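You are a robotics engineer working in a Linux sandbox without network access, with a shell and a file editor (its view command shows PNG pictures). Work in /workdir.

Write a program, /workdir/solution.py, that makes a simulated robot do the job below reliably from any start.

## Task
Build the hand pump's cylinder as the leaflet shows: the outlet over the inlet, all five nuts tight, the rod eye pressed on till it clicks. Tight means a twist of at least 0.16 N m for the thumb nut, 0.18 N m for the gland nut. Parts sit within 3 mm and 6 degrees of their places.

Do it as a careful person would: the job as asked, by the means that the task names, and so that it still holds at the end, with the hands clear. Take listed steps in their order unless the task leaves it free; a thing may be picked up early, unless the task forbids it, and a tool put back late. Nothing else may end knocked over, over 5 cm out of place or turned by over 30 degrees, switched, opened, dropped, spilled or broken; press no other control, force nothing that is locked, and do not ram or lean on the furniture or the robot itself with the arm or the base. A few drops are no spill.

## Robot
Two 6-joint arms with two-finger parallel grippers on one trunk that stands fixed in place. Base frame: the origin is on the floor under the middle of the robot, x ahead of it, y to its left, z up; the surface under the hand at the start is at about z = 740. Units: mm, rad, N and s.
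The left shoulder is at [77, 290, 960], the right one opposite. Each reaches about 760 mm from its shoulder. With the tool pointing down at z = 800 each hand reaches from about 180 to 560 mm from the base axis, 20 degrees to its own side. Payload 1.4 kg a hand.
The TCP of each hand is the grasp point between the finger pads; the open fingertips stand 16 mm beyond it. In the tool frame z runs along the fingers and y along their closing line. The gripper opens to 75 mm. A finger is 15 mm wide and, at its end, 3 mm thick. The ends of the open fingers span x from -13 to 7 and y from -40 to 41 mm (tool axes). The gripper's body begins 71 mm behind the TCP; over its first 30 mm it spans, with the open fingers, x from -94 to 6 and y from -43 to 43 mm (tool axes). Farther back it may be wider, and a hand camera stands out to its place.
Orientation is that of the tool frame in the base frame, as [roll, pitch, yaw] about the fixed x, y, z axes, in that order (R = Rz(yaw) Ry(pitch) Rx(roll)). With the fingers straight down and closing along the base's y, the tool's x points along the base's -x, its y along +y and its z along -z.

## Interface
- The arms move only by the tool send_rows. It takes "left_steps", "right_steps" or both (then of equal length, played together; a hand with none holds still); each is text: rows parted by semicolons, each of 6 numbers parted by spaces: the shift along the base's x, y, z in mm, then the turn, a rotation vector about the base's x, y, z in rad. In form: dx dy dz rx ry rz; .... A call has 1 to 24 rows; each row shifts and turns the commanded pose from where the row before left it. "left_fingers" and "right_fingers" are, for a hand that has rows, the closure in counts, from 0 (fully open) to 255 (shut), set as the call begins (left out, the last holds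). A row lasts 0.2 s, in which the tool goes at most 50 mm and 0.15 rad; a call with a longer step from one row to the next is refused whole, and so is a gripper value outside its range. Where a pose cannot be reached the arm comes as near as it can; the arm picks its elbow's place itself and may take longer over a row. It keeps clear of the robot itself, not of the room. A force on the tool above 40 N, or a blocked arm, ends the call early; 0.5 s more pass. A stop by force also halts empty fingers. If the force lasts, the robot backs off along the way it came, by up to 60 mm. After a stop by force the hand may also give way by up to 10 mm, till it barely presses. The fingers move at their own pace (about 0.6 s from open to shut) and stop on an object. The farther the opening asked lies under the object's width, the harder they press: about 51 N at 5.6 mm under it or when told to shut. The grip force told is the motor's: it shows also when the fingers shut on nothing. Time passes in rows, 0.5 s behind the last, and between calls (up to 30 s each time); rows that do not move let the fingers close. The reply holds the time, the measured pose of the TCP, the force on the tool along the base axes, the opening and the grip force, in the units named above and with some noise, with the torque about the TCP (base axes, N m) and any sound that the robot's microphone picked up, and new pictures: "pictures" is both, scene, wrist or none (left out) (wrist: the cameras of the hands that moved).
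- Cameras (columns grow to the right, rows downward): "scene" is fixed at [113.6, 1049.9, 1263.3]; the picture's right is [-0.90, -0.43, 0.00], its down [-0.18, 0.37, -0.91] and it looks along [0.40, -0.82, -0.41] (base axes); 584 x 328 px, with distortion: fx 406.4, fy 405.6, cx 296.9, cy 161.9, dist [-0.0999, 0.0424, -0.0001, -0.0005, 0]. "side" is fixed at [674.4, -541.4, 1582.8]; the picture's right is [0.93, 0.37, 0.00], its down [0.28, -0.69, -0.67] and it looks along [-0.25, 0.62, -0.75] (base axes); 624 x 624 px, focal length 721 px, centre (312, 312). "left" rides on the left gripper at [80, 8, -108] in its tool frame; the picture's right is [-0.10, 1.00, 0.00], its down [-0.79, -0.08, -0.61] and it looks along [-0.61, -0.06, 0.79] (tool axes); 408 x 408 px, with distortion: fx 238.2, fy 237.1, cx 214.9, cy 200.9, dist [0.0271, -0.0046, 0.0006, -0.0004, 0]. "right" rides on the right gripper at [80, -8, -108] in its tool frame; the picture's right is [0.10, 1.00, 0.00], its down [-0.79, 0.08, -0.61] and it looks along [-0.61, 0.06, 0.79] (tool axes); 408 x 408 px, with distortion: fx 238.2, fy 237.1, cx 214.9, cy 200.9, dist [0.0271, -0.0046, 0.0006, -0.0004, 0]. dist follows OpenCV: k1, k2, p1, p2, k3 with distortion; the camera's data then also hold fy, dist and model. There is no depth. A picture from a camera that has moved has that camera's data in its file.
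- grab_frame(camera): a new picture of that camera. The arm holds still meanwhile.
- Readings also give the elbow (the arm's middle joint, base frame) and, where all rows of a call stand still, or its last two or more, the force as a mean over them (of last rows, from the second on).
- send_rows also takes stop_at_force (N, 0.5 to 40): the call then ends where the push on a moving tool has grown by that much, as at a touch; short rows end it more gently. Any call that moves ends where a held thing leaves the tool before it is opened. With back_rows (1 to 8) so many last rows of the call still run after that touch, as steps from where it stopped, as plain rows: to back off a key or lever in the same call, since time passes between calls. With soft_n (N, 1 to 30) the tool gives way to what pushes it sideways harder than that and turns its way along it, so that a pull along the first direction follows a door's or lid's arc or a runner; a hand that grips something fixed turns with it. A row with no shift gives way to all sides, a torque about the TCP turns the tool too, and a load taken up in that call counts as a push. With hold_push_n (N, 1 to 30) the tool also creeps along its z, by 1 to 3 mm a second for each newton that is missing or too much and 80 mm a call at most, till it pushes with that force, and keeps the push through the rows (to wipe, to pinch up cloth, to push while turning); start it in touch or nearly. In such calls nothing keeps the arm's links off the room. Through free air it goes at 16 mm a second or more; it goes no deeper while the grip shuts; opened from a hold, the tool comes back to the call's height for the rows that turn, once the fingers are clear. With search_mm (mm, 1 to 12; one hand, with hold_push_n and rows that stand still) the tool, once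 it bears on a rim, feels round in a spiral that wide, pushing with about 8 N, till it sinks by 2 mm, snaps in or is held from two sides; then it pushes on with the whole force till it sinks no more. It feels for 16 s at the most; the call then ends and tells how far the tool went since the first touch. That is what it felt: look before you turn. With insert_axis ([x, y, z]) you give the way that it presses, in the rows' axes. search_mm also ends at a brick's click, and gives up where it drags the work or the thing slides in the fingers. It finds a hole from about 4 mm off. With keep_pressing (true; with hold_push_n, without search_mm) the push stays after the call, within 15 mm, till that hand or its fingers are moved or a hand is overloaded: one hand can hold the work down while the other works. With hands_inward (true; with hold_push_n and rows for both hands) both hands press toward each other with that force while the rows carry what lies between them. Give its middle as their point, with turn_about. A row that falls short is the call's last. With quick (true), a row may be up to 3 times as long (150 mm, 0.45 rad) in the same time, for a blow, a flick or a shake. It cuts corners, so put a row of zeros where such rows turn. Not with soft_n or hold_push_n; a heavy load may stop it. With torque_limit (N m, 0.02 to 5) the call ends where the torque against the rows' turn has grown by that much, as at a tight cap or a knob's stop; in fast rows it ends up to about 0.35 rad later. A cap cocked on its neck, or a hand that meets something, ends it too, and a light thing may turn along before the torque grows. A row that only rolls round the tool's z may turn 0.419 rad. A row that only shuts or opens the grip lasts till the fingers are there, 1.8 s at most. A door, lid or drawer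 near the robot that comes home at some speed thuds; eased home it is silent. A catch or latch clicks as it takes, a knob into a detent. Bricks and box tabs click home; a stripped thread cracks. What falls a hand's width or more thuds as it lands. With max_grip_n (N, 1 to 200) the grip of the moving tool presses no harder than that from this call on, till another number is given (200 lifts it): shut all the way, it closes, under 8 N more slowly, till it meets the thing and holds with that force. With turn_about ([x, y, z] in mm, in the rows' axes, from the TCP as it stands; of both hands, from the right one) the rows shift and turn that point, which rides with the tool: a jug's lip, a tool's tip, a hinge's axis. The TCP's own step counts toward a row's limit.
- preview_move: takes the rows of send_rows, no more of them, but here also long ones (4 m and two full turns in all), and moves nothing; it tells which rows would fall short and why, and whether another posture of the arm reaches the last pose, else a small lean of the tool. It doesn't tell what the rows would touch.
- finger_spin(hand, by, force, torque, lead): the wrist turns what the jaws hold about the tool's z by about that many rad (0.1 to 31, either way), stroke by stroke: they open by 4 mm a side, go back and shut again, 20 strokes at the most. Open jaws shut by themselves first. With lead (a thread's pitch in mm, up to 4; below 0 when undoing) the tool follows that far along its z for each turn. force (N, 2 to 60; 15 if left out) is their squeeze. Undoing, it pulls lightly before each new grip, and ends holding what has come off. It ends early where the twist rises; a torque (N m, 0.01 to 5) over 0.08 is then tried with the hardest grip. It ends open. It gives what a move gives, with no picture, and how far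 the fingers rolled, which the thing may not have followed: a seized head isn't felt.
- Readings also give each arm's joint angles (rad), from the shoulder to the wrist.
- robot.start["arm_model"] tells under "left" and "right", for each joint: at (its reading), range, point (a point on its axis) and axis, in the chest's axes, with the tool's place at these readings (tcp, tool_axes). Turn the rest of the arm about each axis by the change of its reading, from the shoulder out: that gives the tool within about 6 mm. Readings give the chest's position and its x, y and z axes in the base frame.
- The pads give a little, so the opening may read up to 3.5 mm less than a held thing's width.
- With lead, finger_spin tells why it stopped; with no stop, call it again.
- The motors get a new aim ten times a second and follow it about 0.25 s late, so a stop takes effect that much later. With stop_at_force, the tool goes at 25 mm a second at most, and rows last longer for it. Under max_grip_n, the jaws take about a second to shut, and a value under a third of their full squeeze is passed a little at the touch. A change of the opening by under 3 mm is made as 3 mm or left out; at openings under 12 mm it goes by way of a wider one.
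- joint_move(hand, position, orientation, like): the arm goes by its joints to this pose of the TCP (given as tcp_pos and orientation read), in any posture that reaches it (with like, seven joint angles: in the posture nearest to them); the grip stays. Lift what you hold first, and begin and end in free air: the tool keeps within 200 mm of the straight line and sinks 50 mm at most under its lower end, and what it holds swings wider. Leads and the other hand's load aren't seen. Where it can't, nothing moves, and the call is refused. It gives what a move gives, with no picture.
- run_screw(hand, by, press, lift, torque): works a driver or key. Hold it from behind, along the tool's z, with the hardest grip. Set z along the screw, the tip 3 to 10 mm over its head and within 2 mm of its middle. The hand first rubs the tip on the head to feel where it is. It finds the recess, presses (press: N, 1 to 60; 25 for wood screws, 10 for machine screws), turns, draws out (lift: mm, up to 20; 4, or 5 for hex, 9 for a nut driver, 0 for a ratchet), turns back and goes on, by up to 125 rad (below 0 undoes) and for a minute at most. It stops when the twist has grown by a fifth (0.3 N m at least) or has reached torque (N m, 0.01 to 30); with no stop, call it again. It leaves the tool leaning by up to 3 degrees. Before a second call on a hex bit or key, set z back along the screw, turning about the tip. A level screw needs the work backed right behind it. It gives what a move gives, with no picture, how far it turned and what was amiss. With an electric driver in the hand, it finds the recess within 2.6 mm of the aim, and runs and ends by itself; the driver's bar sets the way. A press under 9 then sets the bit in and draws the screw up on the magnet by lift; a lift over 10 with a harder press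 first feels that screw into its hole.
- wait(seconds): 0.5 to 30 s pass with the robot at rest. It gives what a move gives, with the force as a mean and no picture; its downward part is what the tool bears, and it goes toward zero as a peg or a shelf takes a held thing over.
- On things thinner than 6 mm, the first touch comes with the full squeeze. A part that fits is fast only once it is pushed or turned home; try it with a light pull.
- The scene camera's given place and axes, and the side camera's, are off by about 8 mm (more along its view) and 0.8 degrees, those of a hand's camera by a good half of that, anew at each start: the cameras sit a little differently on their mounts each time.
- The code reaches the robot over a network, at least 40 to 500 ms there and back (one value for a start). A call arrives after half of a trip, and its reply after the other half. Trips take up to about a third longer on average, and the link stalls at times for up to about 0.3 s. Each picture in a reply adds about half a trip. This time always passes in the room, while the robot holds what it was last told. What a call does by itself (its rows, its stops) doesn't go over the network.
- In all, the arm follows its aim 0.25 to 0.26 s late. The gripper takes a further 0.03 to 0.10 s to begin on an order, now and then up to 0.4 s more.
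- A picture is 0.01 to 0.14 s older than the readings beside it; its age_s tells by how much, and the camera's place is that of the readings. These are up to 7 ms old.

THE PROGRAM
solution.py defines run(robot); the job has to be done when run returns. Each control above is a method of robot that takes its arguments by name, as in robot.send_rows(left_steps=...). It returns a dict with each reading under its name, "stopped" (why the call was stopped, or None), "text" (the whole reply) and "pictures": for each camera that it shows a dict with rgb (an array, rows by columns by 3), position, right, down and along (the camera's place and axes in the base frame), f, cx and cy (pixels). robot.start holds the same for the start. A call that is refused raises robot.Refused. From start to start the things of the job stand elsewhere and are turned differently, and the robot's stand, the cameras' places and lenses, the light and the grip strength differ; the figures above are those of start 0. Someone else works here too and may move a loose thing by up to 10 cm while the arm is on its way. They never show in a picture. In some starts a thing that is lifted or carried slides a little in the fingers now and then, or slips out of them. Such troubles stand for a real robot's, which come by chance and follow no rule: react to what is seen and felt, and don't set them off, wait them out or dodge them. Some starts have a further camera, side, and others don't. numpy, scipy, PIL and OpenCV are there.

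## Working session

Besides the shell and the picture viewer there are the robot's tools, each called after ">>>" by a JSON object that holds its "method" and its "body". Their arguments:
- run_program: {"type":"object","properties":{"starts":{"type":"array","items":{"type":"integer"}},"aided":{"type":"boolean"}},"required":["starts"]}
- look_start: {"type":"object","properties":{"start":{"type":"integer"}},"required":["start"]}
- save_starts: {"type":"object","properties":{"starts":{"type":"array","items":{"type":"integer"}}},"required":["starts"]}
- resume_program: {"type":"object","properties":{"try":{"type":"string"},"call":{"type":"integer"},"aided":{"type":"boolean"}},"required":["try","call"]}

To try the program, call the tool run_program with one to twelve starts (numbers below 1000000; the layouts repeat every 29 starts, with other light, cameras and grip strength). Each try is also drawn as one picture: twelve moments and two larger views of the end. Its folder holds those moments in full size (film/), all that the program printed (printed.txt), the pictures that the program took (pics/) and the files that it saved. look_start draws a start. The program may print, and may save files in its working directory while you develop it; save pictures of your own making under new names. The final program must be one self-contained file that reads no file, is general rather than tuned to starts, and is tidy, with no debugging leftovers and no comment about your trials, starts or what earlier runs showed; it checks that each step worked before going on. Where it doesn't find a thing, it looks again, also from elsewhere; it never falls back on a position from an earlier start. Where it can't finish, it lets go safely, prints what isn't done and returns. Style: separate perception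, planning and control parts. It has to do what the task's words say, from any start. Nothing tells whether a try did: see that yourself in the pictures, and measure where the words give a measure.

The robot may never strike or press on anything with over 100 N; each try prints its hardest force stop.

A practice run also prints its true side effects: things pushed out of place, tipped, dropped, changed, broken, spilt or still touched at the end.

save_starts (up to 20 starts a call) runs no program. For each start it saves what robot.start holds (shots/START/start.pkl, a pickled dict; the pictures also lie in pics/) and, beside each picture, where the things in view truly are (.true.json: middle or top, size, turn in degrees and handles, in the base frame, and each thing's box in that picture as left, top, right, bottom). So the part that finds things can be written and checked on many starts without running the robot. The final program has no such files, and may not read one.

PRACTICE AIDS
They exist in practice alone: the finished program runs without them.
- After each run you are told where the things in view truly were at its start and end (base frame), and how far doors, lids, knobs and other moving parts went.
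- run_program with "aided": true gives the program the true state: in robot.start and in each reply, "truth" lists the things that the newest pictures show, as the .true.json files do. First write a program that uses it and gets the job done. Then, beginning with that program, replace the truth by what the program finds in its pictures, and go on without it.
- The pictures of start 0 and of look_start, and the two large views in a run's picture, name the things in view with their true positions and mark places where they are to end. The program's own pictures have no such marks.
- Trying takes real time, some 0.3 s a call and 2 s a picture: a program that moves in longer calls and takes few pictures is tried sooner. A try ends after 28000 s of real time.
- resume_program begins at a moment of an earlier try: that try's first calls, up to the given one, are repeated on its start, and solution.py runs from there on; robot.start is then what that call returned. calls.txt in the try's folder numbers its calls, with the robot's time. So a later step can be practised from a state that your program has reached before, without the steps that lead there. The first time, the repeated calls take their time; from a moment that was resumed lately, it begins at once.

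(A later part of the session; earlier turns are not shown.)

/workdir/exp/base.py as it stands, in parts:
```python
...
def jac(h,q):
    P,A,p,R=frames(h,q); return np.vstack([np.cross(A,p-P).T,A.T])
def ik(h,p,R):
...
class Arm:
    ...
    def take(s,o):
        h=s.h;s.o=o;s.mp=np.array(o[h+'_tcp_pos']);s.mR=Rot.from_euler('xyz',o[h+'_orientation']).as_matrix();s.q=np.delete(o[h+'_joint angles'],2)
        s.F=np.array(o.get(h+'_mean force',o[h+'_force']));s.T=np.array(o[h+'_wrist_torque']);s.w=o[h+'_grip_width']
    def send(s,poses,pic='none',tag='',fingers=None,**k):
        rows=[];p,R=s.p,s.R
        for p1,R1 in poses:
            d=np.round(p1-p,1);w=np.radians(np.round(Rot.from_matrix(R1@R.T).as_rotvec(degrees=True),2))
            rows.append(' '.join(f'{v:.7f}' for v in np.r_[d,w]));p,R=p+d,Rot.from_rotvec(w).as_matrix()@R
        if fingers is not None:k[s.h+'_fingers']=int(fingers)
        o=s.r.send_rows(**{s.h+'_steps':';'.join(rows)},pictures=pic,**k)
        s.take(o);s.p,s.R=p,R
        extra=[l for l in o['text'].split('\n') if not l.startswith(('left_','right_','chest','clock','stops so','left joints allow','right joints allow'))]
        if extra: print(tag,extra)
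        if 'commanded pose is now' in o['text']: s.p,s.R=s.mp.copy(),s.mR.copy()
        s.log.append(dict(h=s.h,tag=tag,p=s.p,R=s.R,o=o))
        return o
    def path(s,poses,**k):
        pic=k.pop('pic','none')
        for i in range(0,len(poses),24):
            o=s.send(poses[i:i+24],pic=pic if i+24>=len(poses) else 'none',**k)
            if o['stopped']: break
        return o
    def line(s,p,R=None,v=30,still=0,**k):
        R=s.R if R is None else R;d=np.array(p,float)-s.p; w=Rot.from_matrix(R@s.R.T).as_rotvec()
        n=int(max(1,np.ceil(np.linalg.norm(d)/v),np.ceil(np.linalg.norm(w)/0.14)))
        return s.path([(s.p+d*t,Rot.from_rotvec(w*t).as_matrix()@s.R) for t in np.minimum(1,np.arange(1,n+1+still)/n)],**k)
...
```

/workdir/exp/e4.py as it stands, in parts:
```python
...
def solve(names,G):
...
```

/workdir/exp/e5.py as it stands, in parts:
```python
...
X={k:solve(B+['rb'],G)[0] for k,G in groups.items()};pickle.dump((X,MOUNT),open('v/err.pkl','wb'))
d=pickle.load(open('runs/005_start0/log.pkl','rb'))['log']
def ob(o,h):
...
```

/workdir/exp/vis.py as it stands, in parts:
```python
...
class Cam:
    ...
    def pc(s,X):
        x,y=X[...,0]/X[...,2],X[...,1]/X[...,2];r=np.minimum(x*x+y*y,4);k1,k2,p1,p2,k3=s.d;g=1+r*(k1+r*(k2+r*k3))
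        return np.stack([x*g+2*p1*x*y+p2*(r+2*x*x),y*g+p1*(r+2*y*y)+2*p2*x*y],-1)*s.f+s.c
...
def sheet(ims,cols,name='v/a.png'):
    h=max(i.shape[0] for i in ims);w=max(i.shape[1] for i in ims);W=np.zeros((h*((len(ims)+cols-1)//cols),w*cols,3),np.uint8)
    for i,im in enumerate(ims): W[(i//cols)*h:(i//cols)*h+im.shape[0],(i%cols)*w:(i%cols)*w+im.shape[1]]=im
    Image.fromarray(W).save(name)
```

View /workdir/v/a.png

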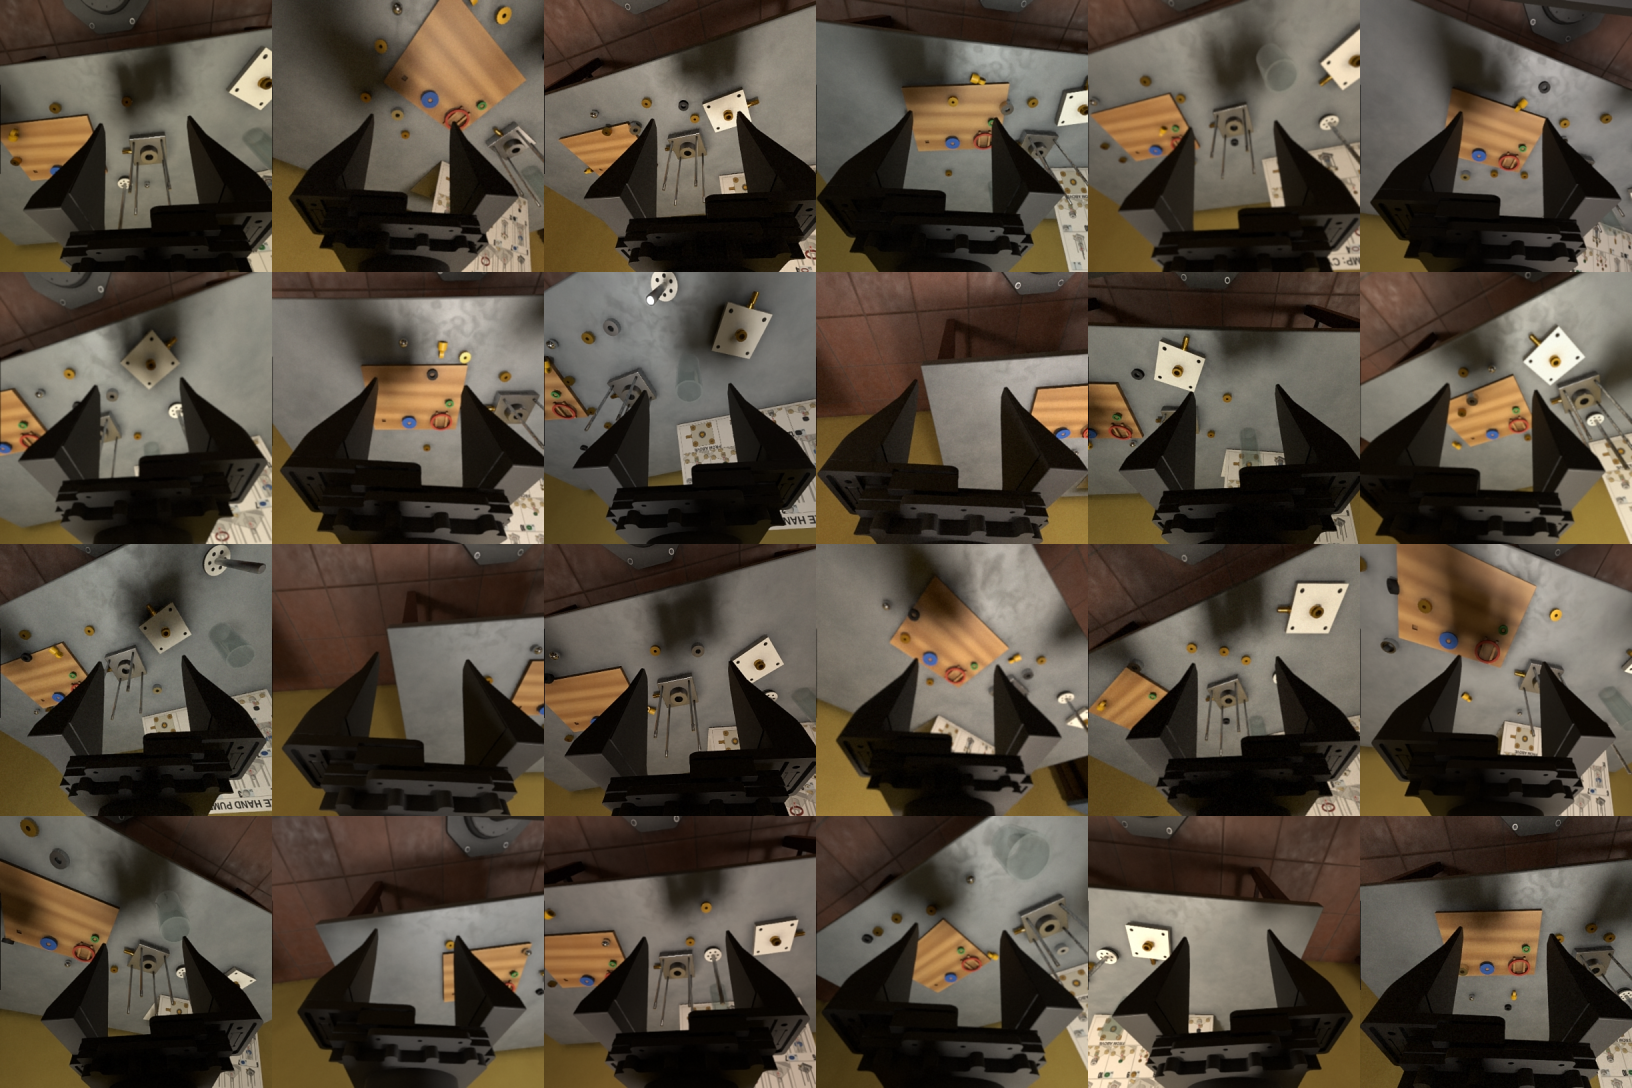

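View /workdir/v/b.png

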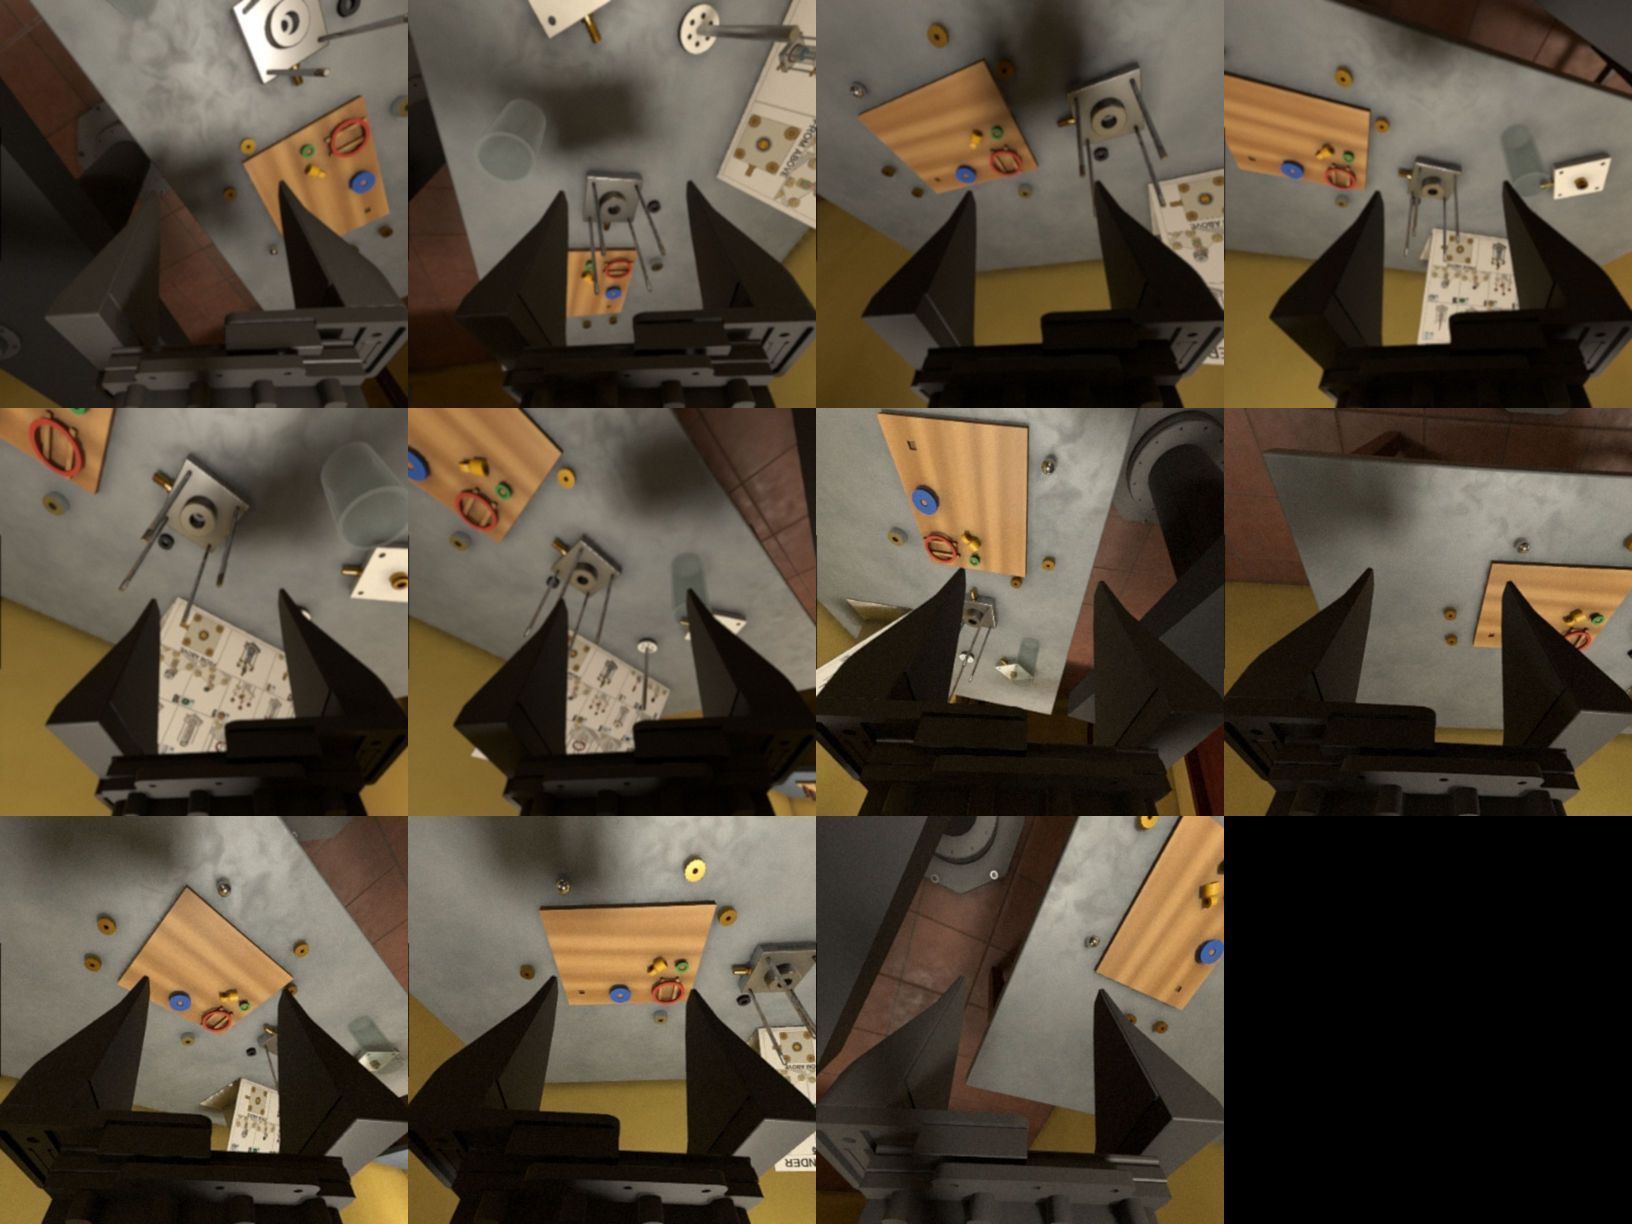

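```bash
cd /workdir && python - <<'EOF'
import sys; sys.path.insert(0,'exp')
from vis import *
L=pickle.load(open('runs/005_start0/log.pkl','rb'))['log']
print([(i,e['h'][0],e['tag'],e['o'][e['h']+'_grip_width'],list(e['o']['pictures'])) for i,e in enumerate(L[:13])])
ims=[]
for i in (0,3):
    e=L[i];im=e['o']['pictures'][e['h']]['rgb'][160:370,30:408]
    im=cv2.resize((255*(im/255.)**.55).astype(np.uint8),None,fx=3,fy=3,interpolation=cv2.INTER_CUBIC)
    for x in range(40,408,20): cv2.putText(im,str(x),((x-30)*3-10,10),0,.35,(255,0,0));cv2.line(im,((x-30)*3+1,12),((x-30)*3+1,20),(255,0,0))
    for y in range(180,370,20): cv2.putText(im,str(y)+'-',(0,(y-160)*3+5),0,.35,(255,0,0))
    ims.append(im)
sheet(ims,1)
EOF
```

```text
[(0, 'l', 'open', 57.0, ['left']), (1, 'r', 'open', 57.0, ['right']), (2, 'l', 'open', 40.0, ['left']), (3, 'r', 'open', 40.0, ['right']), (4, 'l', 'open', 21.9, ['left']), (5, 'r', 'open', 21.9, ['right']), (6, 'l', 'open', 10.0, ['left']), (7, 'r', 'open', 10.0, ['right']), (8, 'l', 'open', 0.0, ['left']), (9, 'r', 'open', 0.0, ['right']), (10, 'l', 'open', 75.1, ['left']), (11, 'r', 'open', 74.8, ['right']), (12, 'l', 'x', 75.1, ['left'])]
```

View /workdir/v/a.png

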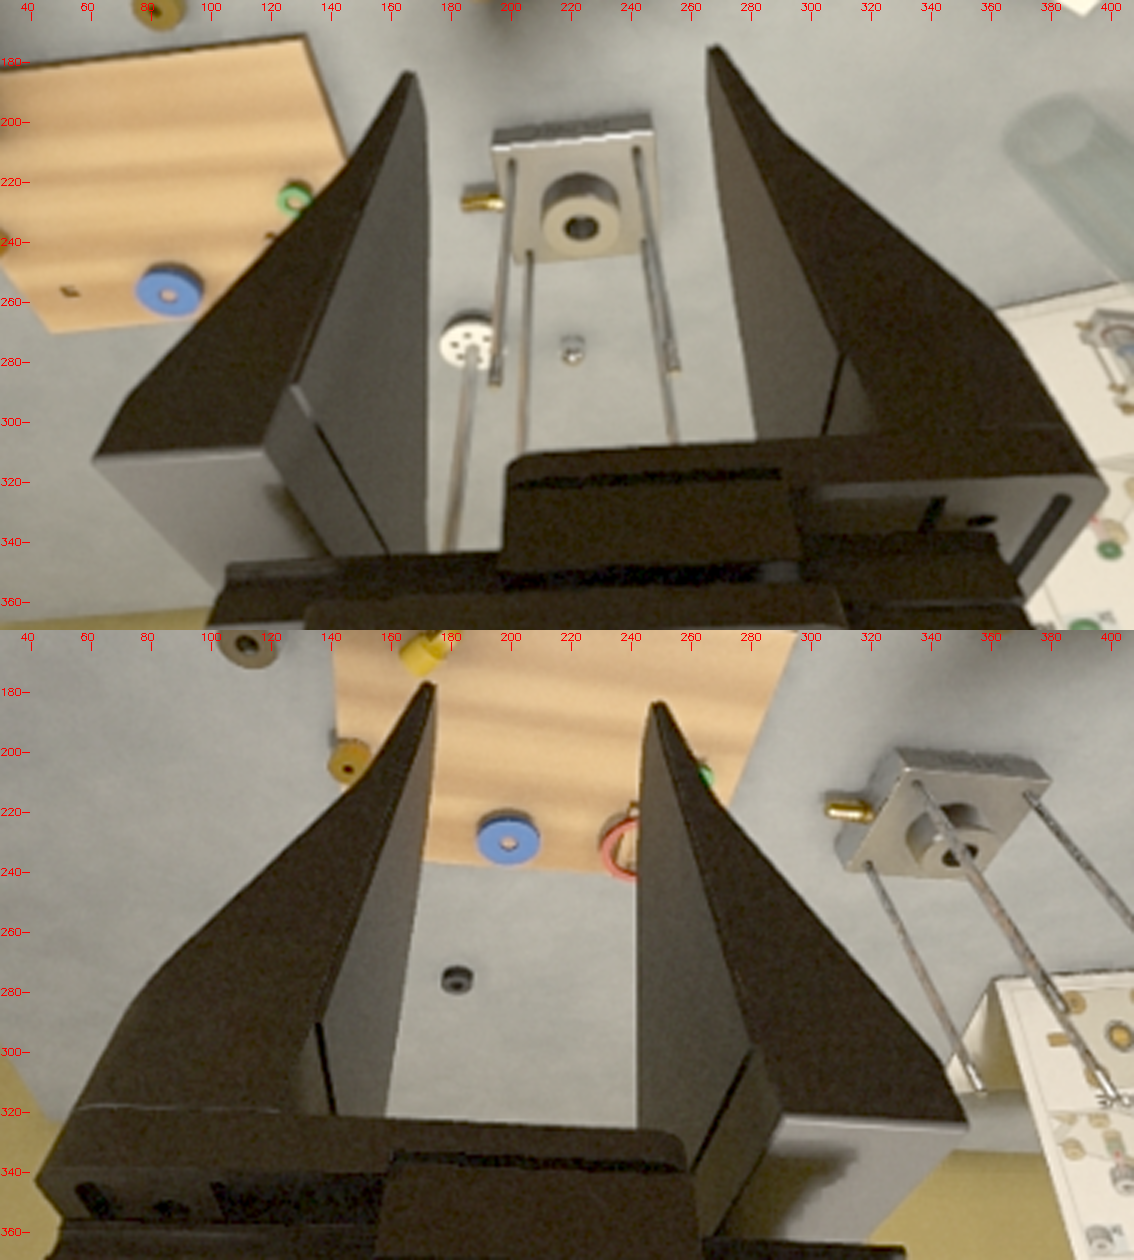

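```bash
cd /workdir && cat > exp/e7.py <<'EOF'
import sys; sys.path.insert(0,'exp')
from edges import *
for run in ('006_start0','006_start4','004_start0','004_start4','004_start6'):
    L=pickle.load(open(f'runs/{run}/log.pkl','rb'))['log'];lag=[];tau=[]
    for e in L:
        h=e['h'];o=e['o'];q=ik(h,o[h+'_tcp_pos'],Rot.from_euler('xyz',o[h+'_orientation']).as_matrix());qc=ik(h,e['p'],e['R'])
        if qc is None or abs(qc-q).max()>.06: continue
        J=jac(h,q);lag.append(qc-q);tau.append(J.T@np.r_[np.array(o.get(h+'_mean force',o[h+'_force']))/1000,o[h+'_wrist_torque']])
    lag=np.array(lag);tau=np.array(tau)
    print(run,[ (np.polyfit(lag[:,j],tau[:,j],1)[0].round(1).item(),np.corrcoef(lag[:,j],tau[:,j])[0,1].round(2).item()) for j in range(6)])
    if run[2]=='4': print('  +',np.array([np.mean(l[l>0.002]) for l in lag.T])*1e3,'-',np.array([np.mean(l[l<-.002]) for l in lag.T])*1e3)
EOF
python exp/e7.py; cat exp/e5.py; python exp/e5.py | tail -30
```

```text
006_start0 [(-20.2, -0.27), (0.3, 0.02), (-42.4, -0.44), (20.4, 0.26), (-3.7, -0.28), (-2.7, -0.39)]
006_start4 [(-12.1, -0.2), (1.9, 0.14), (-53.9, -0.73), (-16.3, -0.16), (-0.5, -0.02), (-1.3, -0.18)]
004_start0 [(-8.6, -0.37), (9.5, 0.68), (-33.1, -0.86), (15.7, 0.39), (-4.1, -0.53), (-2.6, -0.45)]
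  + [ 5.94 13.89 16.44  9.73 11.55 12.49] - [ -7.55 -18.3  -16.98 -11.87 -10.9  -12.91]
004_start4 [(-10.4, -0.37), (11.7, 0.69), (-43.8, -0.94), (9.0, 0.21), (-3.0, -0.52), (-2.0, -0.37)]
  + [ 4.54 14.6  10.83  9.88 12.39 10.13] - [ -4.84 -14.21 -17.09 -10.38 -10.92 -12.41]
004_start6 [(-10.5, -0.4), (9.1, 0.63), (-38.4, -0.91), (14.7, 0.38), (-2.5, -0.41), (-2.4, -0.48)]
  + [ 6.15 12.86 12.53  9.91 12.31 11.27] - [ -6.01 -15.74 -14.92 -10.75 -10.84 -13.66]
from e4 import *
X={k:solve(B+['rb'],G)[0] for k,G in groups.items()};pickle.dump((X,MOUNT),open('v/err.pkl','wb'))
d=pickle.load(open('runs/005_start0/log.pkl','rb'))['log']
def ob(o,h):
    q=ik(h,np.array(o[h+'_tcp_pos']),Rot.from_euler('xyz',o[h+'_orientation']).as_matrix());return dict(h=h,q0=q,g=grav(h,q),dir=np.zeros(6))
ims=[]
for i,plane,off in [(23,'x',0),(19,'y',0),(17,'y',0)]:
    o=d[i]['o'];c=Cam(o['pictures']['right']);c.p,c.R=pred(X[('0','right')],ob(o,'right'))
    x=dict(X[('0','left')]);x['mount']=np.zeros(6);p,R=pred(x,ob(o,'left'));R=R@MOUNT['left'][1].T;p=p-R@MOUNT['left'][0]
    a,z=np.meshgrid(np.arange(-110,100,.4) if plane=='x' else np.arange(-80,80,.4),np.arange(-220,30,.4))
    P=np.stack([a,0*a+off,z] if plane=='x' else [0*a+off,a,z],-1);uv=c.proj(P@R.T+p).astype(np.float32)
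    print(i,(c.p-p)@R)
    im=cv2.remap(((c.rgb/255.)**.5*255).astype(np.uint8),uv[...,0],uv[...,1],cv2.INTER_CUBIC)
    for v in range(-220,101,20):
        j=np.argmin(abs(a[0]-v));k=np.argmin(abs(z[:,0]-v))
        im[::4,j]=(0,255,255) if v else (255,0,0);im[k,::4]=(0,255,255) if v else (255,0,0)
        cv2.putText(im,str(v),(j,620),0,.35,(255,255,255));cv2.putText(im,str(v),(2,k),0,.35,(255,255,255))
    ims.append(im)
Image.fromarray(np.hstack(ims)).save('v/a.png')
left [  79.47    7.83 -107.98] [0.53 0.18 0.44] [-0.4965, -0.5472, 1.6017]
right [  79.27   -8.98 -108.01] [0.2  0.19 0.17] [-0.5336, -0.4836, 1.4156]
23 [ -18.98 -277.63  -34.38]
19 [-281.44    8.21  -45.99]
17 [-281.86    7.59  -46.4 ]
```

```bash
mkdir -p /workdir/src && cd /workdir && cat > src/a_geometry.py <<'EOF'
"""Builds the hand pump's cylinder from its loose parts.

Sections: geometry and kinematics; models of the parts and the hand; perception
(one filter for the arms' errors and the parts' poses, and the search for parts);
planning (clearance, paths, grasps); control (soft-joint motion); the task's steps.
Units are mm, rad, N and s, and poses are 4 x 4 matrices in the base frame.
"""
import itertools
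from collections import namedtuple

import cv2
import numpy as np
from scipy import ndimage
from scipy.spatial import ConvexHull
from scipy.spatial.transform import Rotation

# ======================================================================================
# Geometry and kinematics
# ======================================================================================

EX, EY, EZ = np.eye(3)
TABLE = 740.0
SIDE = {"left": 1, "right": -1}
JOINT_LOW = np.array([-2.583, -1.536, 0.035, -1.536, 0.035, -2.059]) + 0.105
JOINT_HIGH = np.array([3.019, 2.059, 3.054, 1.536, 3.107, 2.059]) - 0.105
FINGERS_DOWN = np.diag([-1.0, 1.0, -1.0])
UPPER_ARM, FOREARM, WRIST_DROP = 264.0, np.array([245.0, 0.0, 60.0]), 74.0
WRIST_TO_TCP = np.array([-44.0, 0.0, -166.3])


def norm(v):
    return np.linalg.norm(v, axis=-1)


def unit(v):
    return v / (norm(v)[..., None] + 1e-12)


def skew(v):
    return np.cross(np.eye(3), np.asarray(v, float)[..., None, :])


def turn(vector):
    """Rotation matrices for rotation vectors."""
    angle = norm(vector)[..., None, None] + 1e-12
    k = skew(vector) / angle
    return np.eye(3) + np.sin(angle) * k + (1 - np.cos(angle)) * k @ k


def about(axis, angle):
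    return turn(np.asarray(angle, float)[..., None] * axis)


def turn_vector(R):
    return Rotation.from_matrix(R).as_rotvec()


def turn_between(a, b):
    """The shortest rotation that takes direction a to direction b."""
    axis = np.cross(a, b)
    return turn(unit(axis + 1e-9 * EX) * np.arctan2(norm(axis), a @ b))


def wrap(angle, period=2 * np.pi):
    return (angle + period / 2) % period - period / 2


def pose(p=(0, 0, 0), R=np.eye(3)):
    p = np.asarray(p, float)
    T = np.zeros(np.broadcast_shapes(p.shape[:-1], R.shape[:-2]) + (4, 4))
    T[..., :3, :3], T[..., :3, 3], T[..., 3, 3] = R, p, 1
    return T


def origin(T):
    return T[..., :3, 3]


def axes(T):
    return T[..., :3, :3]


def yaw_of(T):
    return np.arctan2(T[..., 1, 0], T[..., 0, 0])


def inverse(T):
    R = np.swapaxes(axes(T), -1, -2)
    return pose(-(R @ origin(T)[..., None])[..., 0], R)


def apply(T, points):
    """Points (n x 3, or one) carried by a pose or by each of a stack of poses."""
    points = np.asarray(points, float)
    if points.ndim == 1:
        return axes(T) @ points + origin(T)
    return points @ np.swapaxes(axes(T), -1, -2) + origin(T)[..., None, :]


def shifted(T, shift):
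    return pose(origin(T) + shift, axes(T))


def nudged(T, motion):
    """The pose shifted by motion[:3] and turned about its own origin by motion[3:]."""
    return pose(origin(T) + motion[..., :3], turn(motion[..., 3:]) @ axes(T))


def motion_between(A, B):
    return np.r_[origin(B) - origin(A), turn_vector(axes(B) @ axes(A).T)]


def lever(offset):
    """Carries a small motion from one point to the point at this offset from it."""
    L = np.eye(6)
    L[:3, 3:] = -skew(offset)
    return L


def arm_base(hand):
    return np.array([60.0, 300.0 * SIDE[hand], 960.0])


def heading(hand, point):
    offset = np.asarray(point)[..., :2] - arm_base(hand)[:2]
    return np.arctan2(offset[..., 1], offset[..., 0])


def reach_of(hand, point):
    return norm(np.asarray(point)[..., :2] - arm_base(hand)[:2])


def tool_axes(yaw, pitch=0.0, roll=0.0):
    """Fingers down, then leaning toward the direction yaw by pitch, the camera behind."""
    return about(EZ, yaw) @ about(EY, -np.asarray(pitch)) @ about(EZ, roll) @ FINGERS_DOWN


def chain(hand, q):
    """A point on each joint's axis, each axis, and the tool's pose."""
    s, q = SIDE[hand], np.moveaxis(np.asarray(q, float), -1, 0)
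    R1 = about(EZ, -s * q[0])
    R2 = R1 @ about(EY, q[1])
    R3 = R2 @ about(EY, q[2] - np.pi / 2)
    R4 = R3 @ about(EY, q[3] - np.pi / 2)
    R5 = R4 @ about(EX, s * (q[4] - np.pi / 2))
    R6 = R5 @ about(EZ, s * q[5])
    shoulder = arm_base(hand) + 20 * R1[..., 0]
    elbow = shoulder + UPPER_ARM * R2[..., 2]
    fore = elbow + R3 @ FOREARM
    wrist = fore - WRIST_DROP * R4[..., 2]
    points = np.stack([shoulder - 20 * R1[..., 0], shoulder, elbow, fore, wrist, wrist], -2)
    spins = np.stack([-s * R1[..., 2], R1[..., 1], R1[..., 1], R1[..., 1],
                      s * R4[..., 0], s * R5[..., 2]], -2)
    return points, spins, pose(wrist + R6 @ WRIST_TO_TCP, R6 @ FINGERS_DOWN)


def forward(hand, q):
    return chain(hand, q)[2]


def jacobian(hand, q):
    points, spins, T = chain(hand, q)
    return np.vstack([np.cross(spins, origin(T) - points).T, spins.T])


def joints_for(hand, T):
    """Joint angles for tool poses; NaN where the arm is too short."""
    s, R = SIDE[hand], axes(T) @ FINGERS_DOWN
    wrist = origin(T) - R @ WRIST_TO_TCP - arm_base(hand)
    yaw = np.arctan2(wrist[..., 1], wrist[..., 0])
    M = about(EZ, -yaw) @ R
    lean = np.arcsin(np.clip(-M[..., 1, 2], -1, 1))
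    pitch = np.arctan2(M[..., 0, 2], M[..., 2, 2])
    roll = np.arctan2(M[..., 1, 0], M[..., 1, 1])
    r = norm(wrist[..., :2]) - 20 + WRIST_DROP * np.sin(pitch)
    z = wrist[..., 2] + WRIST_DROP * np.cos(pitch)
    fore = norm(FOREARM)
    cosine = (r * r + z * z - UPPER_ARM ** 2 - fore ** 2) / (2 * UPPER_ARM * fore)
    bend = np.arccos(np.where(abs(cosine) < 1, cosine, np.nan))
    q2 = np.arctan2(r, z) - np.arctan2(fore * np.sin(bend), UPPER_ARM + fore * cosine)
    q3 = bend + np.arctan2(FOREARM[2], FOREARM[0])
    return np.stack([-s * yaw, q2, q3, pitch - q2 - q3 + np.pi, s * lean + np.pi / 2, s * roll], -1)


def joint_room(q):
    """Distance to the nearest joint limit or to the stretched elbow; negative if beyond."""
    room = np.minimum(q - JOINT_LOW, JOINT_HIGH - q).min(-1)
    return np.nan_to_num(np.minimum(room, q[..., 2] - 0.45), nan=-1.0)


def gravity_torque(hand, q):
    """What the links' weight puts on each joint, in N m."""
    points, spins, T = chain(hand, q)
    p = np.moveaxis(points, -2, 0)
    masses = [(1.47, (p[1] + p[2]) / 2), (0.98, (p[2] + p[3]) / 2), (0.47, 0.3 * p[3] + 0.7 * p[4]),
              (0.4, p[4] + 20 * T[..., :3, 2]), (0.7, p[4] + 80 * T[..., :3, 2])]
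    torque = np.zeros(np.shape(q))
    for link, (mass, centre) in enumerate(masses):
        moment = np.cross(centre[..., None, :] - points, -9.81e-3 * mass * EZ)
        torque += (moment * spins).sum(-1) * (np.arange(6) <= link + 1)
    return torque

EOF
cat > src/b_models.py <<'EOF'

# ======================================================================================
# Models of the parts and of the hand
# ======================================================================================


def along_segment(a, b, step):
    """Evenly spread points on a segment, and its direction at each."""
    a, b = np.asarray(a, float), np.asarray(b, float)
    count = max(1, int(round(norm(b - a) / step)))
    return a + (np.arange(count)[:, None] + 0.5) / count * (b - a), np.tile(unit(b - a), (count, 1))


def joined(pieces):
    """One array of points and one of directions out of several such pairs."""
    pieces = list(pieces) + [(np.zeros((0, 3)), np.zeros((0, 3)))]
    return np.vstack([p[0] for p in pieces]), np.vstack([p[1] for p in pieces])


class Tube:
    """A cylinder, bored or solid, round the z axis of its frame."""

    def __init__(self, radius, low, high, bore=0.0, frame=pose(), opaque=True, rims=(True, True)):
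        self.radius, self.low, self.high, self.bore = radius, low, high, bore
        self.frame, self.into, self.opaque, self.rims = frame, inverse(frame), opaque, rims

    def edges(self, eye, step):
        """Points and directions of the outline that an eye at this place sees."""
        eye, pieces = apply(self.into, eye), []

        def rim(radius, z, whole):
            count = max(10, int(2 * np.pi * radius / step))
            angle = (np.arange(count) + 0.5) * 2 * np.pi / count
            out = np.c_[np.cos(angle), np.sin(angle), 0 * angle]
            out = out if whole else out[out @ eye > radius]
            pieces.append((radius * out + z * EZ, np.cross(EZ, out)))

        ends = (self.low, eye[2] < self.low), (self.high, eye[2] > self.high)
        for shown, (z, facing) in zip(self.rims, ends):
            if shown:
                rim(self.radius, z, facing or not self.opaque)
                if self.bore and facing:
                    rim(self.bore, z, True)
        if norm(eye[:2]) > 1.05 * self.radius and self.high > self.low:
            for sign in (1, -1):
                angle = np.arctan2(eye[1], eye[0]) + sign * np.arccos(self.radius / norm(eye[:2]))
                foot = self.radius * np.array([np.cos(angle), np.sin(angle), 0])
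                pieces.append(along_segment(foot + self.low * EZ, foot + self.high * EZ, step))
        points, directions = joined(pieces)
        return apply(self.frame, points), directions @ axes(self.frame).T

    def hides(self, points, eye, grow):
        """Which points this shape, grown by some mm, hides from the eye."""
        if not self.opaque or self.bore > 15 or self.high == self.low:
            return np.zeros(len(points), bool)
        p = apply(self.into, points)
        d = apply(self.into, eye) - p + 1e-9
        a = (d[:, :2] ** 2).sum(1)
        b = (p[:, :2] * d[:, :2]).sum(1) / a
        spread = b * b - ((p[:, :2] ** 2).sum(1) - (self.radius + grow) ** 2) / a
        half = np.sqrt(np.maximum(spread, 0))
        ends = (np.array([[self.low - grow], [self.high + grow]]) - p[:, 2]) / d[:, 2]
        enter = np.maximum(np.maximum(-b - half, ends.min(0)), 0)
        return (spread > 0) & (enter < np.minimum(np.minimum(half - b, ends.max(0)), 1))

    def distance(self, points):
        p = apply(self.into, points)
        r = norm(p[:, :2])
        across = np.maximum(r - self.radius, self.bore - r) if self.bore > 15 else r - self.radius
        d = np.stack([across, np.maximum(self.low - p[:, 2], p[:, 2] - self.high)], -1)
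        return norm(np.maximum(d, 0)) + np.minimum(d.max(-1), 0)

    def surface(self, step):
        count = max(6, int(2 * np.pi * self.radius / step))
        angle, z = np.meshgrid(np.arange(count) * 2 * np.pi / count,
                               np.linspace(self.low, self.high, 2 + int((self.high - self.low) / step)))
        points = np.stack([self.radius * np.cos(angle), self.radius * np.sin(angle), z], -1)
        return apply(self.frame, points.reshape(-1, 3))


class Ball:
    def __init__(self, radius):
        self.radius, self.centre = radius, radius * EZ

    def edges(self, eye, step):
        sight, ratio = unit(eye - self.centre), min(self.radius / norm(eye - self.centre), 1)
        count = max(10, int(2 * np.pi * self.radius / step))
        out = about(sight, np.arange(count) * 2 * np.pi / count) @ unit(np.cross(sight, [0.3, 0.1, 0.01]))
        points = self.centre + self.radius * (ratio * sight + np.sqrt(1 - ratio ** 2) * out)
        return points, np.cross(sight, out)

    def hides(self, points, eye, grow):
        d = eye - points
        t = np.clip(((self.centre - points) * d).sum(1) / (d * d).sum(1), 0, 1)
        return norm(points + d * t[:, None] - self.centre) < self.radius + grow

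    def distance(self, points):
        return norm(points - self.centre) - self.radius

    def surface(self, step):
        ways = np.array([v for v in itertools.product((-1.0, 0.0, 1.0), repeat=3) if any(v)])
        return self.centre + self.radius * unit(ways)


class Solid:
    """A convex solid, given by its corners."""

    def __init__(self, corners):
        self.corners = np.array(corners, float)
        self.planes = np.unique(ConvexHull(self.corners).equations.round(6), axis=0)
        on = abs(self.corners @ self.planes[:, :3].T + self.planes[:, 3]) < 1e-2
        self.ridges = [(i, j, on[i] & on[j]) for i, j in itertools.combinations(range(len(on)), 2)
                       if (on[i] & on[j]).sum() > 1]

    def edges(self, eye, step):
        facing = self.planes @ np.r_[eye, 1] > 0
        return joined(along_segment(self.corners[i], self.corners[j], step)
                      for i, j, faces in self.ridges if facing[faces].any())

    def hides(self, points, eye, grow):
        height = points @ self.planes[:, :3].T + self.planes[:, 3] - grow
        rate = (eye - points) @ self.planes[:, :3].T + 1e-9
        t = -height / rate
        return np.where(rate < 0, t, 0).max(1, initial=0) < np.where(rate > 0, t, 1).min(1, initial=1)

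    def distance(self, points):
        return (points @ self.planes[:, :3].T + self.planes[:, 3]).max(1)

    def surface(self, step):
        ridges = joined(along_segment(self.corners[i], self.corners[j], step) for i, j, _ in self.ridges)
        return np.vstack([self.corners, ridges[0]])


def block(xs, ys, zs):
    return Solid(list(itertools.product(xs, ys, zs)))


def pipe(height):
    return Tube(5.6, 45, 70, frame=pose(height * EZ, about(EY, np.pi / 2)), rims=(False, True))


# Each part's frame lies in the middle of its underside, with z up as it is built in.
# The pipes of the foot and of the head point along x.
ROD_PLACES = np.array([[34.0, 34, 0], [-34, 34, 0], [-34, -34, 0], [34, -34, 0]])
PLATE_TOP, BOSS_TOP, ROD_TOP, BOARD_TOP = 22.2, 44.0, 168.0, 12.0
EYE_RING = pose(24 * EZ, about(EX, np.pi / 2))
SHAPES = {
    "foot": [block((-45, 45), (-45, 45), (0, PLATE_TOP)), Tube(21.9, PLATE_TOP, BOSS_TOP, 9.7), pipe(11.5)]
    + [Tube(2.8, PLATE_TOP, ROD_TOP, frame=pose(place)) for place in ROD_PLACES],
    "ball": [Ball(9.2)],
    "barrel seal": [Tube(28.4, 0, 4, 23.0)],
    "barrel": [Tube(26.7, 0, 115, 23.0, opaque=False)],
    "piston": [Tube(22.4, 0, 15.5), Tube(4.8, 15.5, 163)],
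    "disc": [Tube(19.0, 0, 4, 5.5)],
    "head": [block((-45, 45), (-45, 45), (0, 18.5)), Tube(9.8, 18.5, 35, 5.3), pipe(11.0)]
    + [Tube(3.4, 18.5, 18.5, frame=pose(place), rims=(False, True)) for place in ROD_PLACES],
    "thumb nut": [Tube(11.1, 4, 14, 2.9), Tube(6.5, 0, 4, rims=(False, False))],
    "gland seal": [Tube(9.8, 0, 5, 5.6)],
    "gland nut": [Tube(14.4, 0, 17, 5.2)],
    "buffer": [Tube(11.8, 0, 10, 5.2)],
    "eye": [Tube(9.0, 0, 17), Tube(8.0, -3, 3, 4.0, frame=EYE_RING)],
    "board": [block((-115, 115), (-95, 95), (0, BOARD_TOP))],
}
SURFACE = {kind: np.vstack([shape.surface(7.0) for shape in shapes]) for kind, shapes in SHAPES.items()}

# A finger's section at each level z of the tool frame: x of its back and front, and its thickness.
FINGER = np.array([[16.0, -7, 4.5, 2.5], [0, -20, 6, 6], [-20, -36, 6, 13], [-40, -58, 6, 20], [-55, -85, 6, 24]])
# The lines of a finger that its own camera sees against the background; y counts from the pad.
FINGER_LINES = [np.array([[-45.0, 0, -30], [-7, 0, 16], [4, 0, 16], [4, 2.5, 16],
                          [6, 6, 0], [6, 20, -40], [6, 24, -55]])]
FINGER_SOLIDS = [Solid([(x, y, z) for z, back, front, thick in FINGER[i:i + 2]
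                        for x in (back, front) for y in (0, thick)]) for i in range(len(FINGER) - 1)]
PALM = block((-94, 7), (-70, 70), (-110, -55))


class FingerPair:
    """Both fingers at some opening, as the hand's own camera sees them."""

    def __init__(self, width):
        self.width = width

    def edges(self, eye, step):
        lines = [(line + EY * self.width / 2) * [1, side, 1] for line in FINGER_LINES for side in (1, -1)]
        return joined(along_segment(a, b, step / 3 if norm(b - a) < 13 else step)
                      for line in lines for a, b in zip(line, line[1:]))

    def hides(self, points, eye, grow):
        hidden = PALM.hides(points, eye, grow)
        for side, solid in itertools.product((1, -1), FINGER_SOLIDS):
            mirror, gap = np.array([1, side, 1]), EY * self.width / 2
            hidden |= solid.hides(points * mirror - gap, eye * mirror - gap, grow)
        return hidden

EOF
cat > exp/fitfinger.py <<'EOF'
import sys,pickle; sys.path.insert(0,'exp')
exec(open('src/a_geometry.py').read()+open('src/b_models.py').read())
from vis import Cam,sheet
from scipy.optimize import least_squares
np.set_printoptions(precision=2,suppress=True,linewidth=170)
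V=[]
def add(o,h,key):
    c=Cam(o['pictures'][h]);T=pose(o[h+'_tcp_pos'],Rotation.from_euler('xyz',o[h+'_orientation']).as_matrix())
    V.append(dict(c=c,M=inverse(T)@pose(c.p,c.R),w=o[h+'_grip_width'],key=(key,h),g=cv2.GaussianBlur(c.rgb.astype(np.float32).mean(2),(0,0),.6)))
for s in range(40):
    o=pickle.load(open(f'shots/{s}/start.pkl','rb'))
    for h in SIDE: add(o,h,s)
for e in pickle.load(open('runs/005_start0/log.pkl','rb'))['log'][:8]:
    add(e['o'],e['h'],0);V.append(V[-1]);V.append(V[-1])
keys=sorted({v['key'] for v in V});D={k:np.zeros(6) for k in keys}
L=np.array([[-45.0,0,-30],[-20,0,0],[-7, 0, 16], [4, 0, 16], [4, 2.5, 16],[6, 6, 0], [6, 20, -40], [6, 24, -55]])
CNT=[10,8,4,2,8,14,5]
def pts(L,w):
    P=np.vstack([a+(np.arange(n)[:,None]+.8)/(n+.6)*(b-a) for a,b,n in zip(L,L[1:],CNT)]);T=np.vstack([np.tile(b-a,(n,1)) for a,b,n in zip(L,L[1:],CNT)])
    return np.vstack([(P+EY*w/2)*[1,s,1] for s in(1,-1)]),np.vstack([T*[1,s,1]*s for s in(1,-1)])
def proj(v,d,P): return v['c'].pc(apply(inverse(nudged(v['M'],d)),P))
def geo(v,d):
    P,T=pts(L,v['w']);u=proj(v,d,P);t=unit(proj(v,d,P+T*.01)-u);return u,np.c_[t[:,1],-t[:,0]]
def samp(g,u): return cv2.remap(g,u[...,0].astype(np.float32),u[...,1].astype(np.float32),cv2.INTER_LINEAR,borderMode=cv2.BORDER_REPLICATE)
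u,n=geo(V[0],np.zeros(6));sg=np.sign(((u[30]-u[:51].mean(0))*n[30]).sum())
for v in V[:80]:
    P,T=pts(L,v['w']);u,n=geo(v,np.zeros(6));n=n*sg
    G=np.array(list(itertools.product(*[np.arange(-12,12.1,1.2)]*3)));U=v['c'].pc((P[None]-origin(v['M'])-G[:,None])@axes(v['M']))
    lg=np.log(v['g']+20);sc=np.clip(samp(lg,U+n*2)-samp(lg,U-n*2),-.3,.6).mean(1);D[v['key']][:3]=G[sc.argmax()]
for reach in (6,4,3,2,2):
    for v in V:
        u,n=geo(v,D[v['key']]);n=n*sg;s=np.arange(-reach,reach+.1,.25);p=samp(v['g'],u[:,None]+n[:,None]*s[:,None]);d=p[:,4:]-p[:,:-4];j=d.argmax(1)
        v['u']=u+n*s[2:-2][j][:,None];v['n']=n;v['wt']=np.clip((d.max(1)-4)/10,0,1)*(u>3).all(1)*(u<404).all(1)
    def res(v,L,d): return v['wt']*((proj(v,d,pts(L,v['w'])[0])-v['u'])*v['n']).sum(1)
    N=L.size+6*len(keys)
    for it in range(4):
        H=np.zeros((N,N));b=np.zeros(N);E=[]
        for v in V:
            d=D[v['key']];r=res(v,L,d);k=L.size+6*keys.index(v['key']);idx=np.r_[:L.size,k:k+6]
            J=np.array([(res(v,L+e.reshape(-1,3)*1e-3,d)-r)/1e-3 for e in np.eye(L.size)]+[(res(v,L,d+e*1e-5)-r)/1e-5 for e in np.eye(6)]).T
            w=1/(1+(r/.4)**2)/.5**2;H[np.ix_(idx,idx)]+=J.T@(J*w[:,None]);b[idx]-=J.T@(w*r);E.append(r[v['wt']>.5])
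        pr=np.r_[np.full(L.size,1/2.**2),np.tile([1/4.**2]*3+[1/.005**2]*3,len(keys))];b[L.size:]-=pr[L.size:]*np.concatenate([D[k] for k in keys])
        x=np.linalg.solve(H+np.diag(pr),b);L=L+x[:L.size].reshape(-1,3)
        for i,k in enumerate(keys): D[k]=D[k]+x[L.size+6*i:][:6]
    print(reach,np.median(abs(np.concatenate(E)))*1.48)
print(L.round(2).tolist())
for h in SIDE:
    A=np.array([D[k] for k in keys if k[1]==h])*[1,1,1,1e3,1e3,1e3];print(h,A.mean(0),A.std(0),abs(A).max(0),np.std([origin(v['M']) for v in V if v['key'][1]==h],0))
X,_=pickle.load(open('v/err.pkl','rb'))
for (s,h),x in X.items(): print(s,h,x['mount']*[1,1,1,1e3,1e3,1e3],D[int(s),h]*[1,1,1,1e3,1e3,1e3])
ims=[]
for v in (V[0],V[7],V[80],V[89]):
    im=cv2.resize((255*(v['c'].rgb/255.)**.55).astype(np.uint8),None,fx=2,fy=2,interpolation=cv2.INTER_CUBIC)
    for u in geo(v,D[v['key']])[0]: cv2.circle(im,tuple((((u+.5)*2-.5)*16).astype(int)),14,(0,255,0),-1,cv2.LINE_AA,4)
    ims.append(im[300:700])
sheet(ims,2)
EOF
python exp/fitfinger.py
```

```text
6 0.43675657773072785
4 0.2951367884486593
3 0.25979386239380864
2 0.28905807275406986
2 0.31028814849398845
[[-49.7, 2.23, -31.9], [-18.64, 0.16, 2.56], [-5.64, 0.08, 16.43], [4.32, 0.2, 16.78], [4.96, 2.73, 17.23], [5.08, 7.57, -10.64], [5.35, 23.58, -49.7], [8.53, 23.34, -68.88]]
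left [ 0.39  0.5  -0.18  0.   -0.46  0.38] [5.4  3.21 5.75 4.65 2.78 3.42] [12.85 10.25 19.82 10.85  7.83  9.83] [1.25 0.21 1.64]
right [-0.38  1.43  0.19 -2.19  0.46 -1.  ] [3.98 3.17 4.46 3.4  3.41 2.85] [ 8.44 10.76 11.35 11.44  7.85  7.33] [0.21 0.15 0.12]
0 left [ 1.8  -0.4   4.35  0.19 -0.13  1.65] [ 0.76 -1.25  5.92 -0.3   1.85  1.91]
0 right [-1.05  3.18  8.22 -3.55 -2.54 -5.31] [-2.08  3.46 11.35 -3.12  0.   -2.56]
4 left [ 7.35 -0.65  0.96 -0.63  1.19  0.77] [ 6.1  -0.52  4.37  1.43  3.83 -1.83]
4 right [-7.07  1.75  2.15 -3.01 -8.05 -2.24] [-8.39  1.32  7.63 -0.17 -3.75 -4.71]
6 left [-4.9   3.74 -3.93 -0.95 -4.75 -3.18] [-6.14  4.14 -3.51 -0.65  0.41  1.19]
6 right [ 2.8   7.11 -0.06 -1.36 -1.23 -9.2 ] [ 2.02  7.12  2.44  0.37  1.23 -7.33]
```

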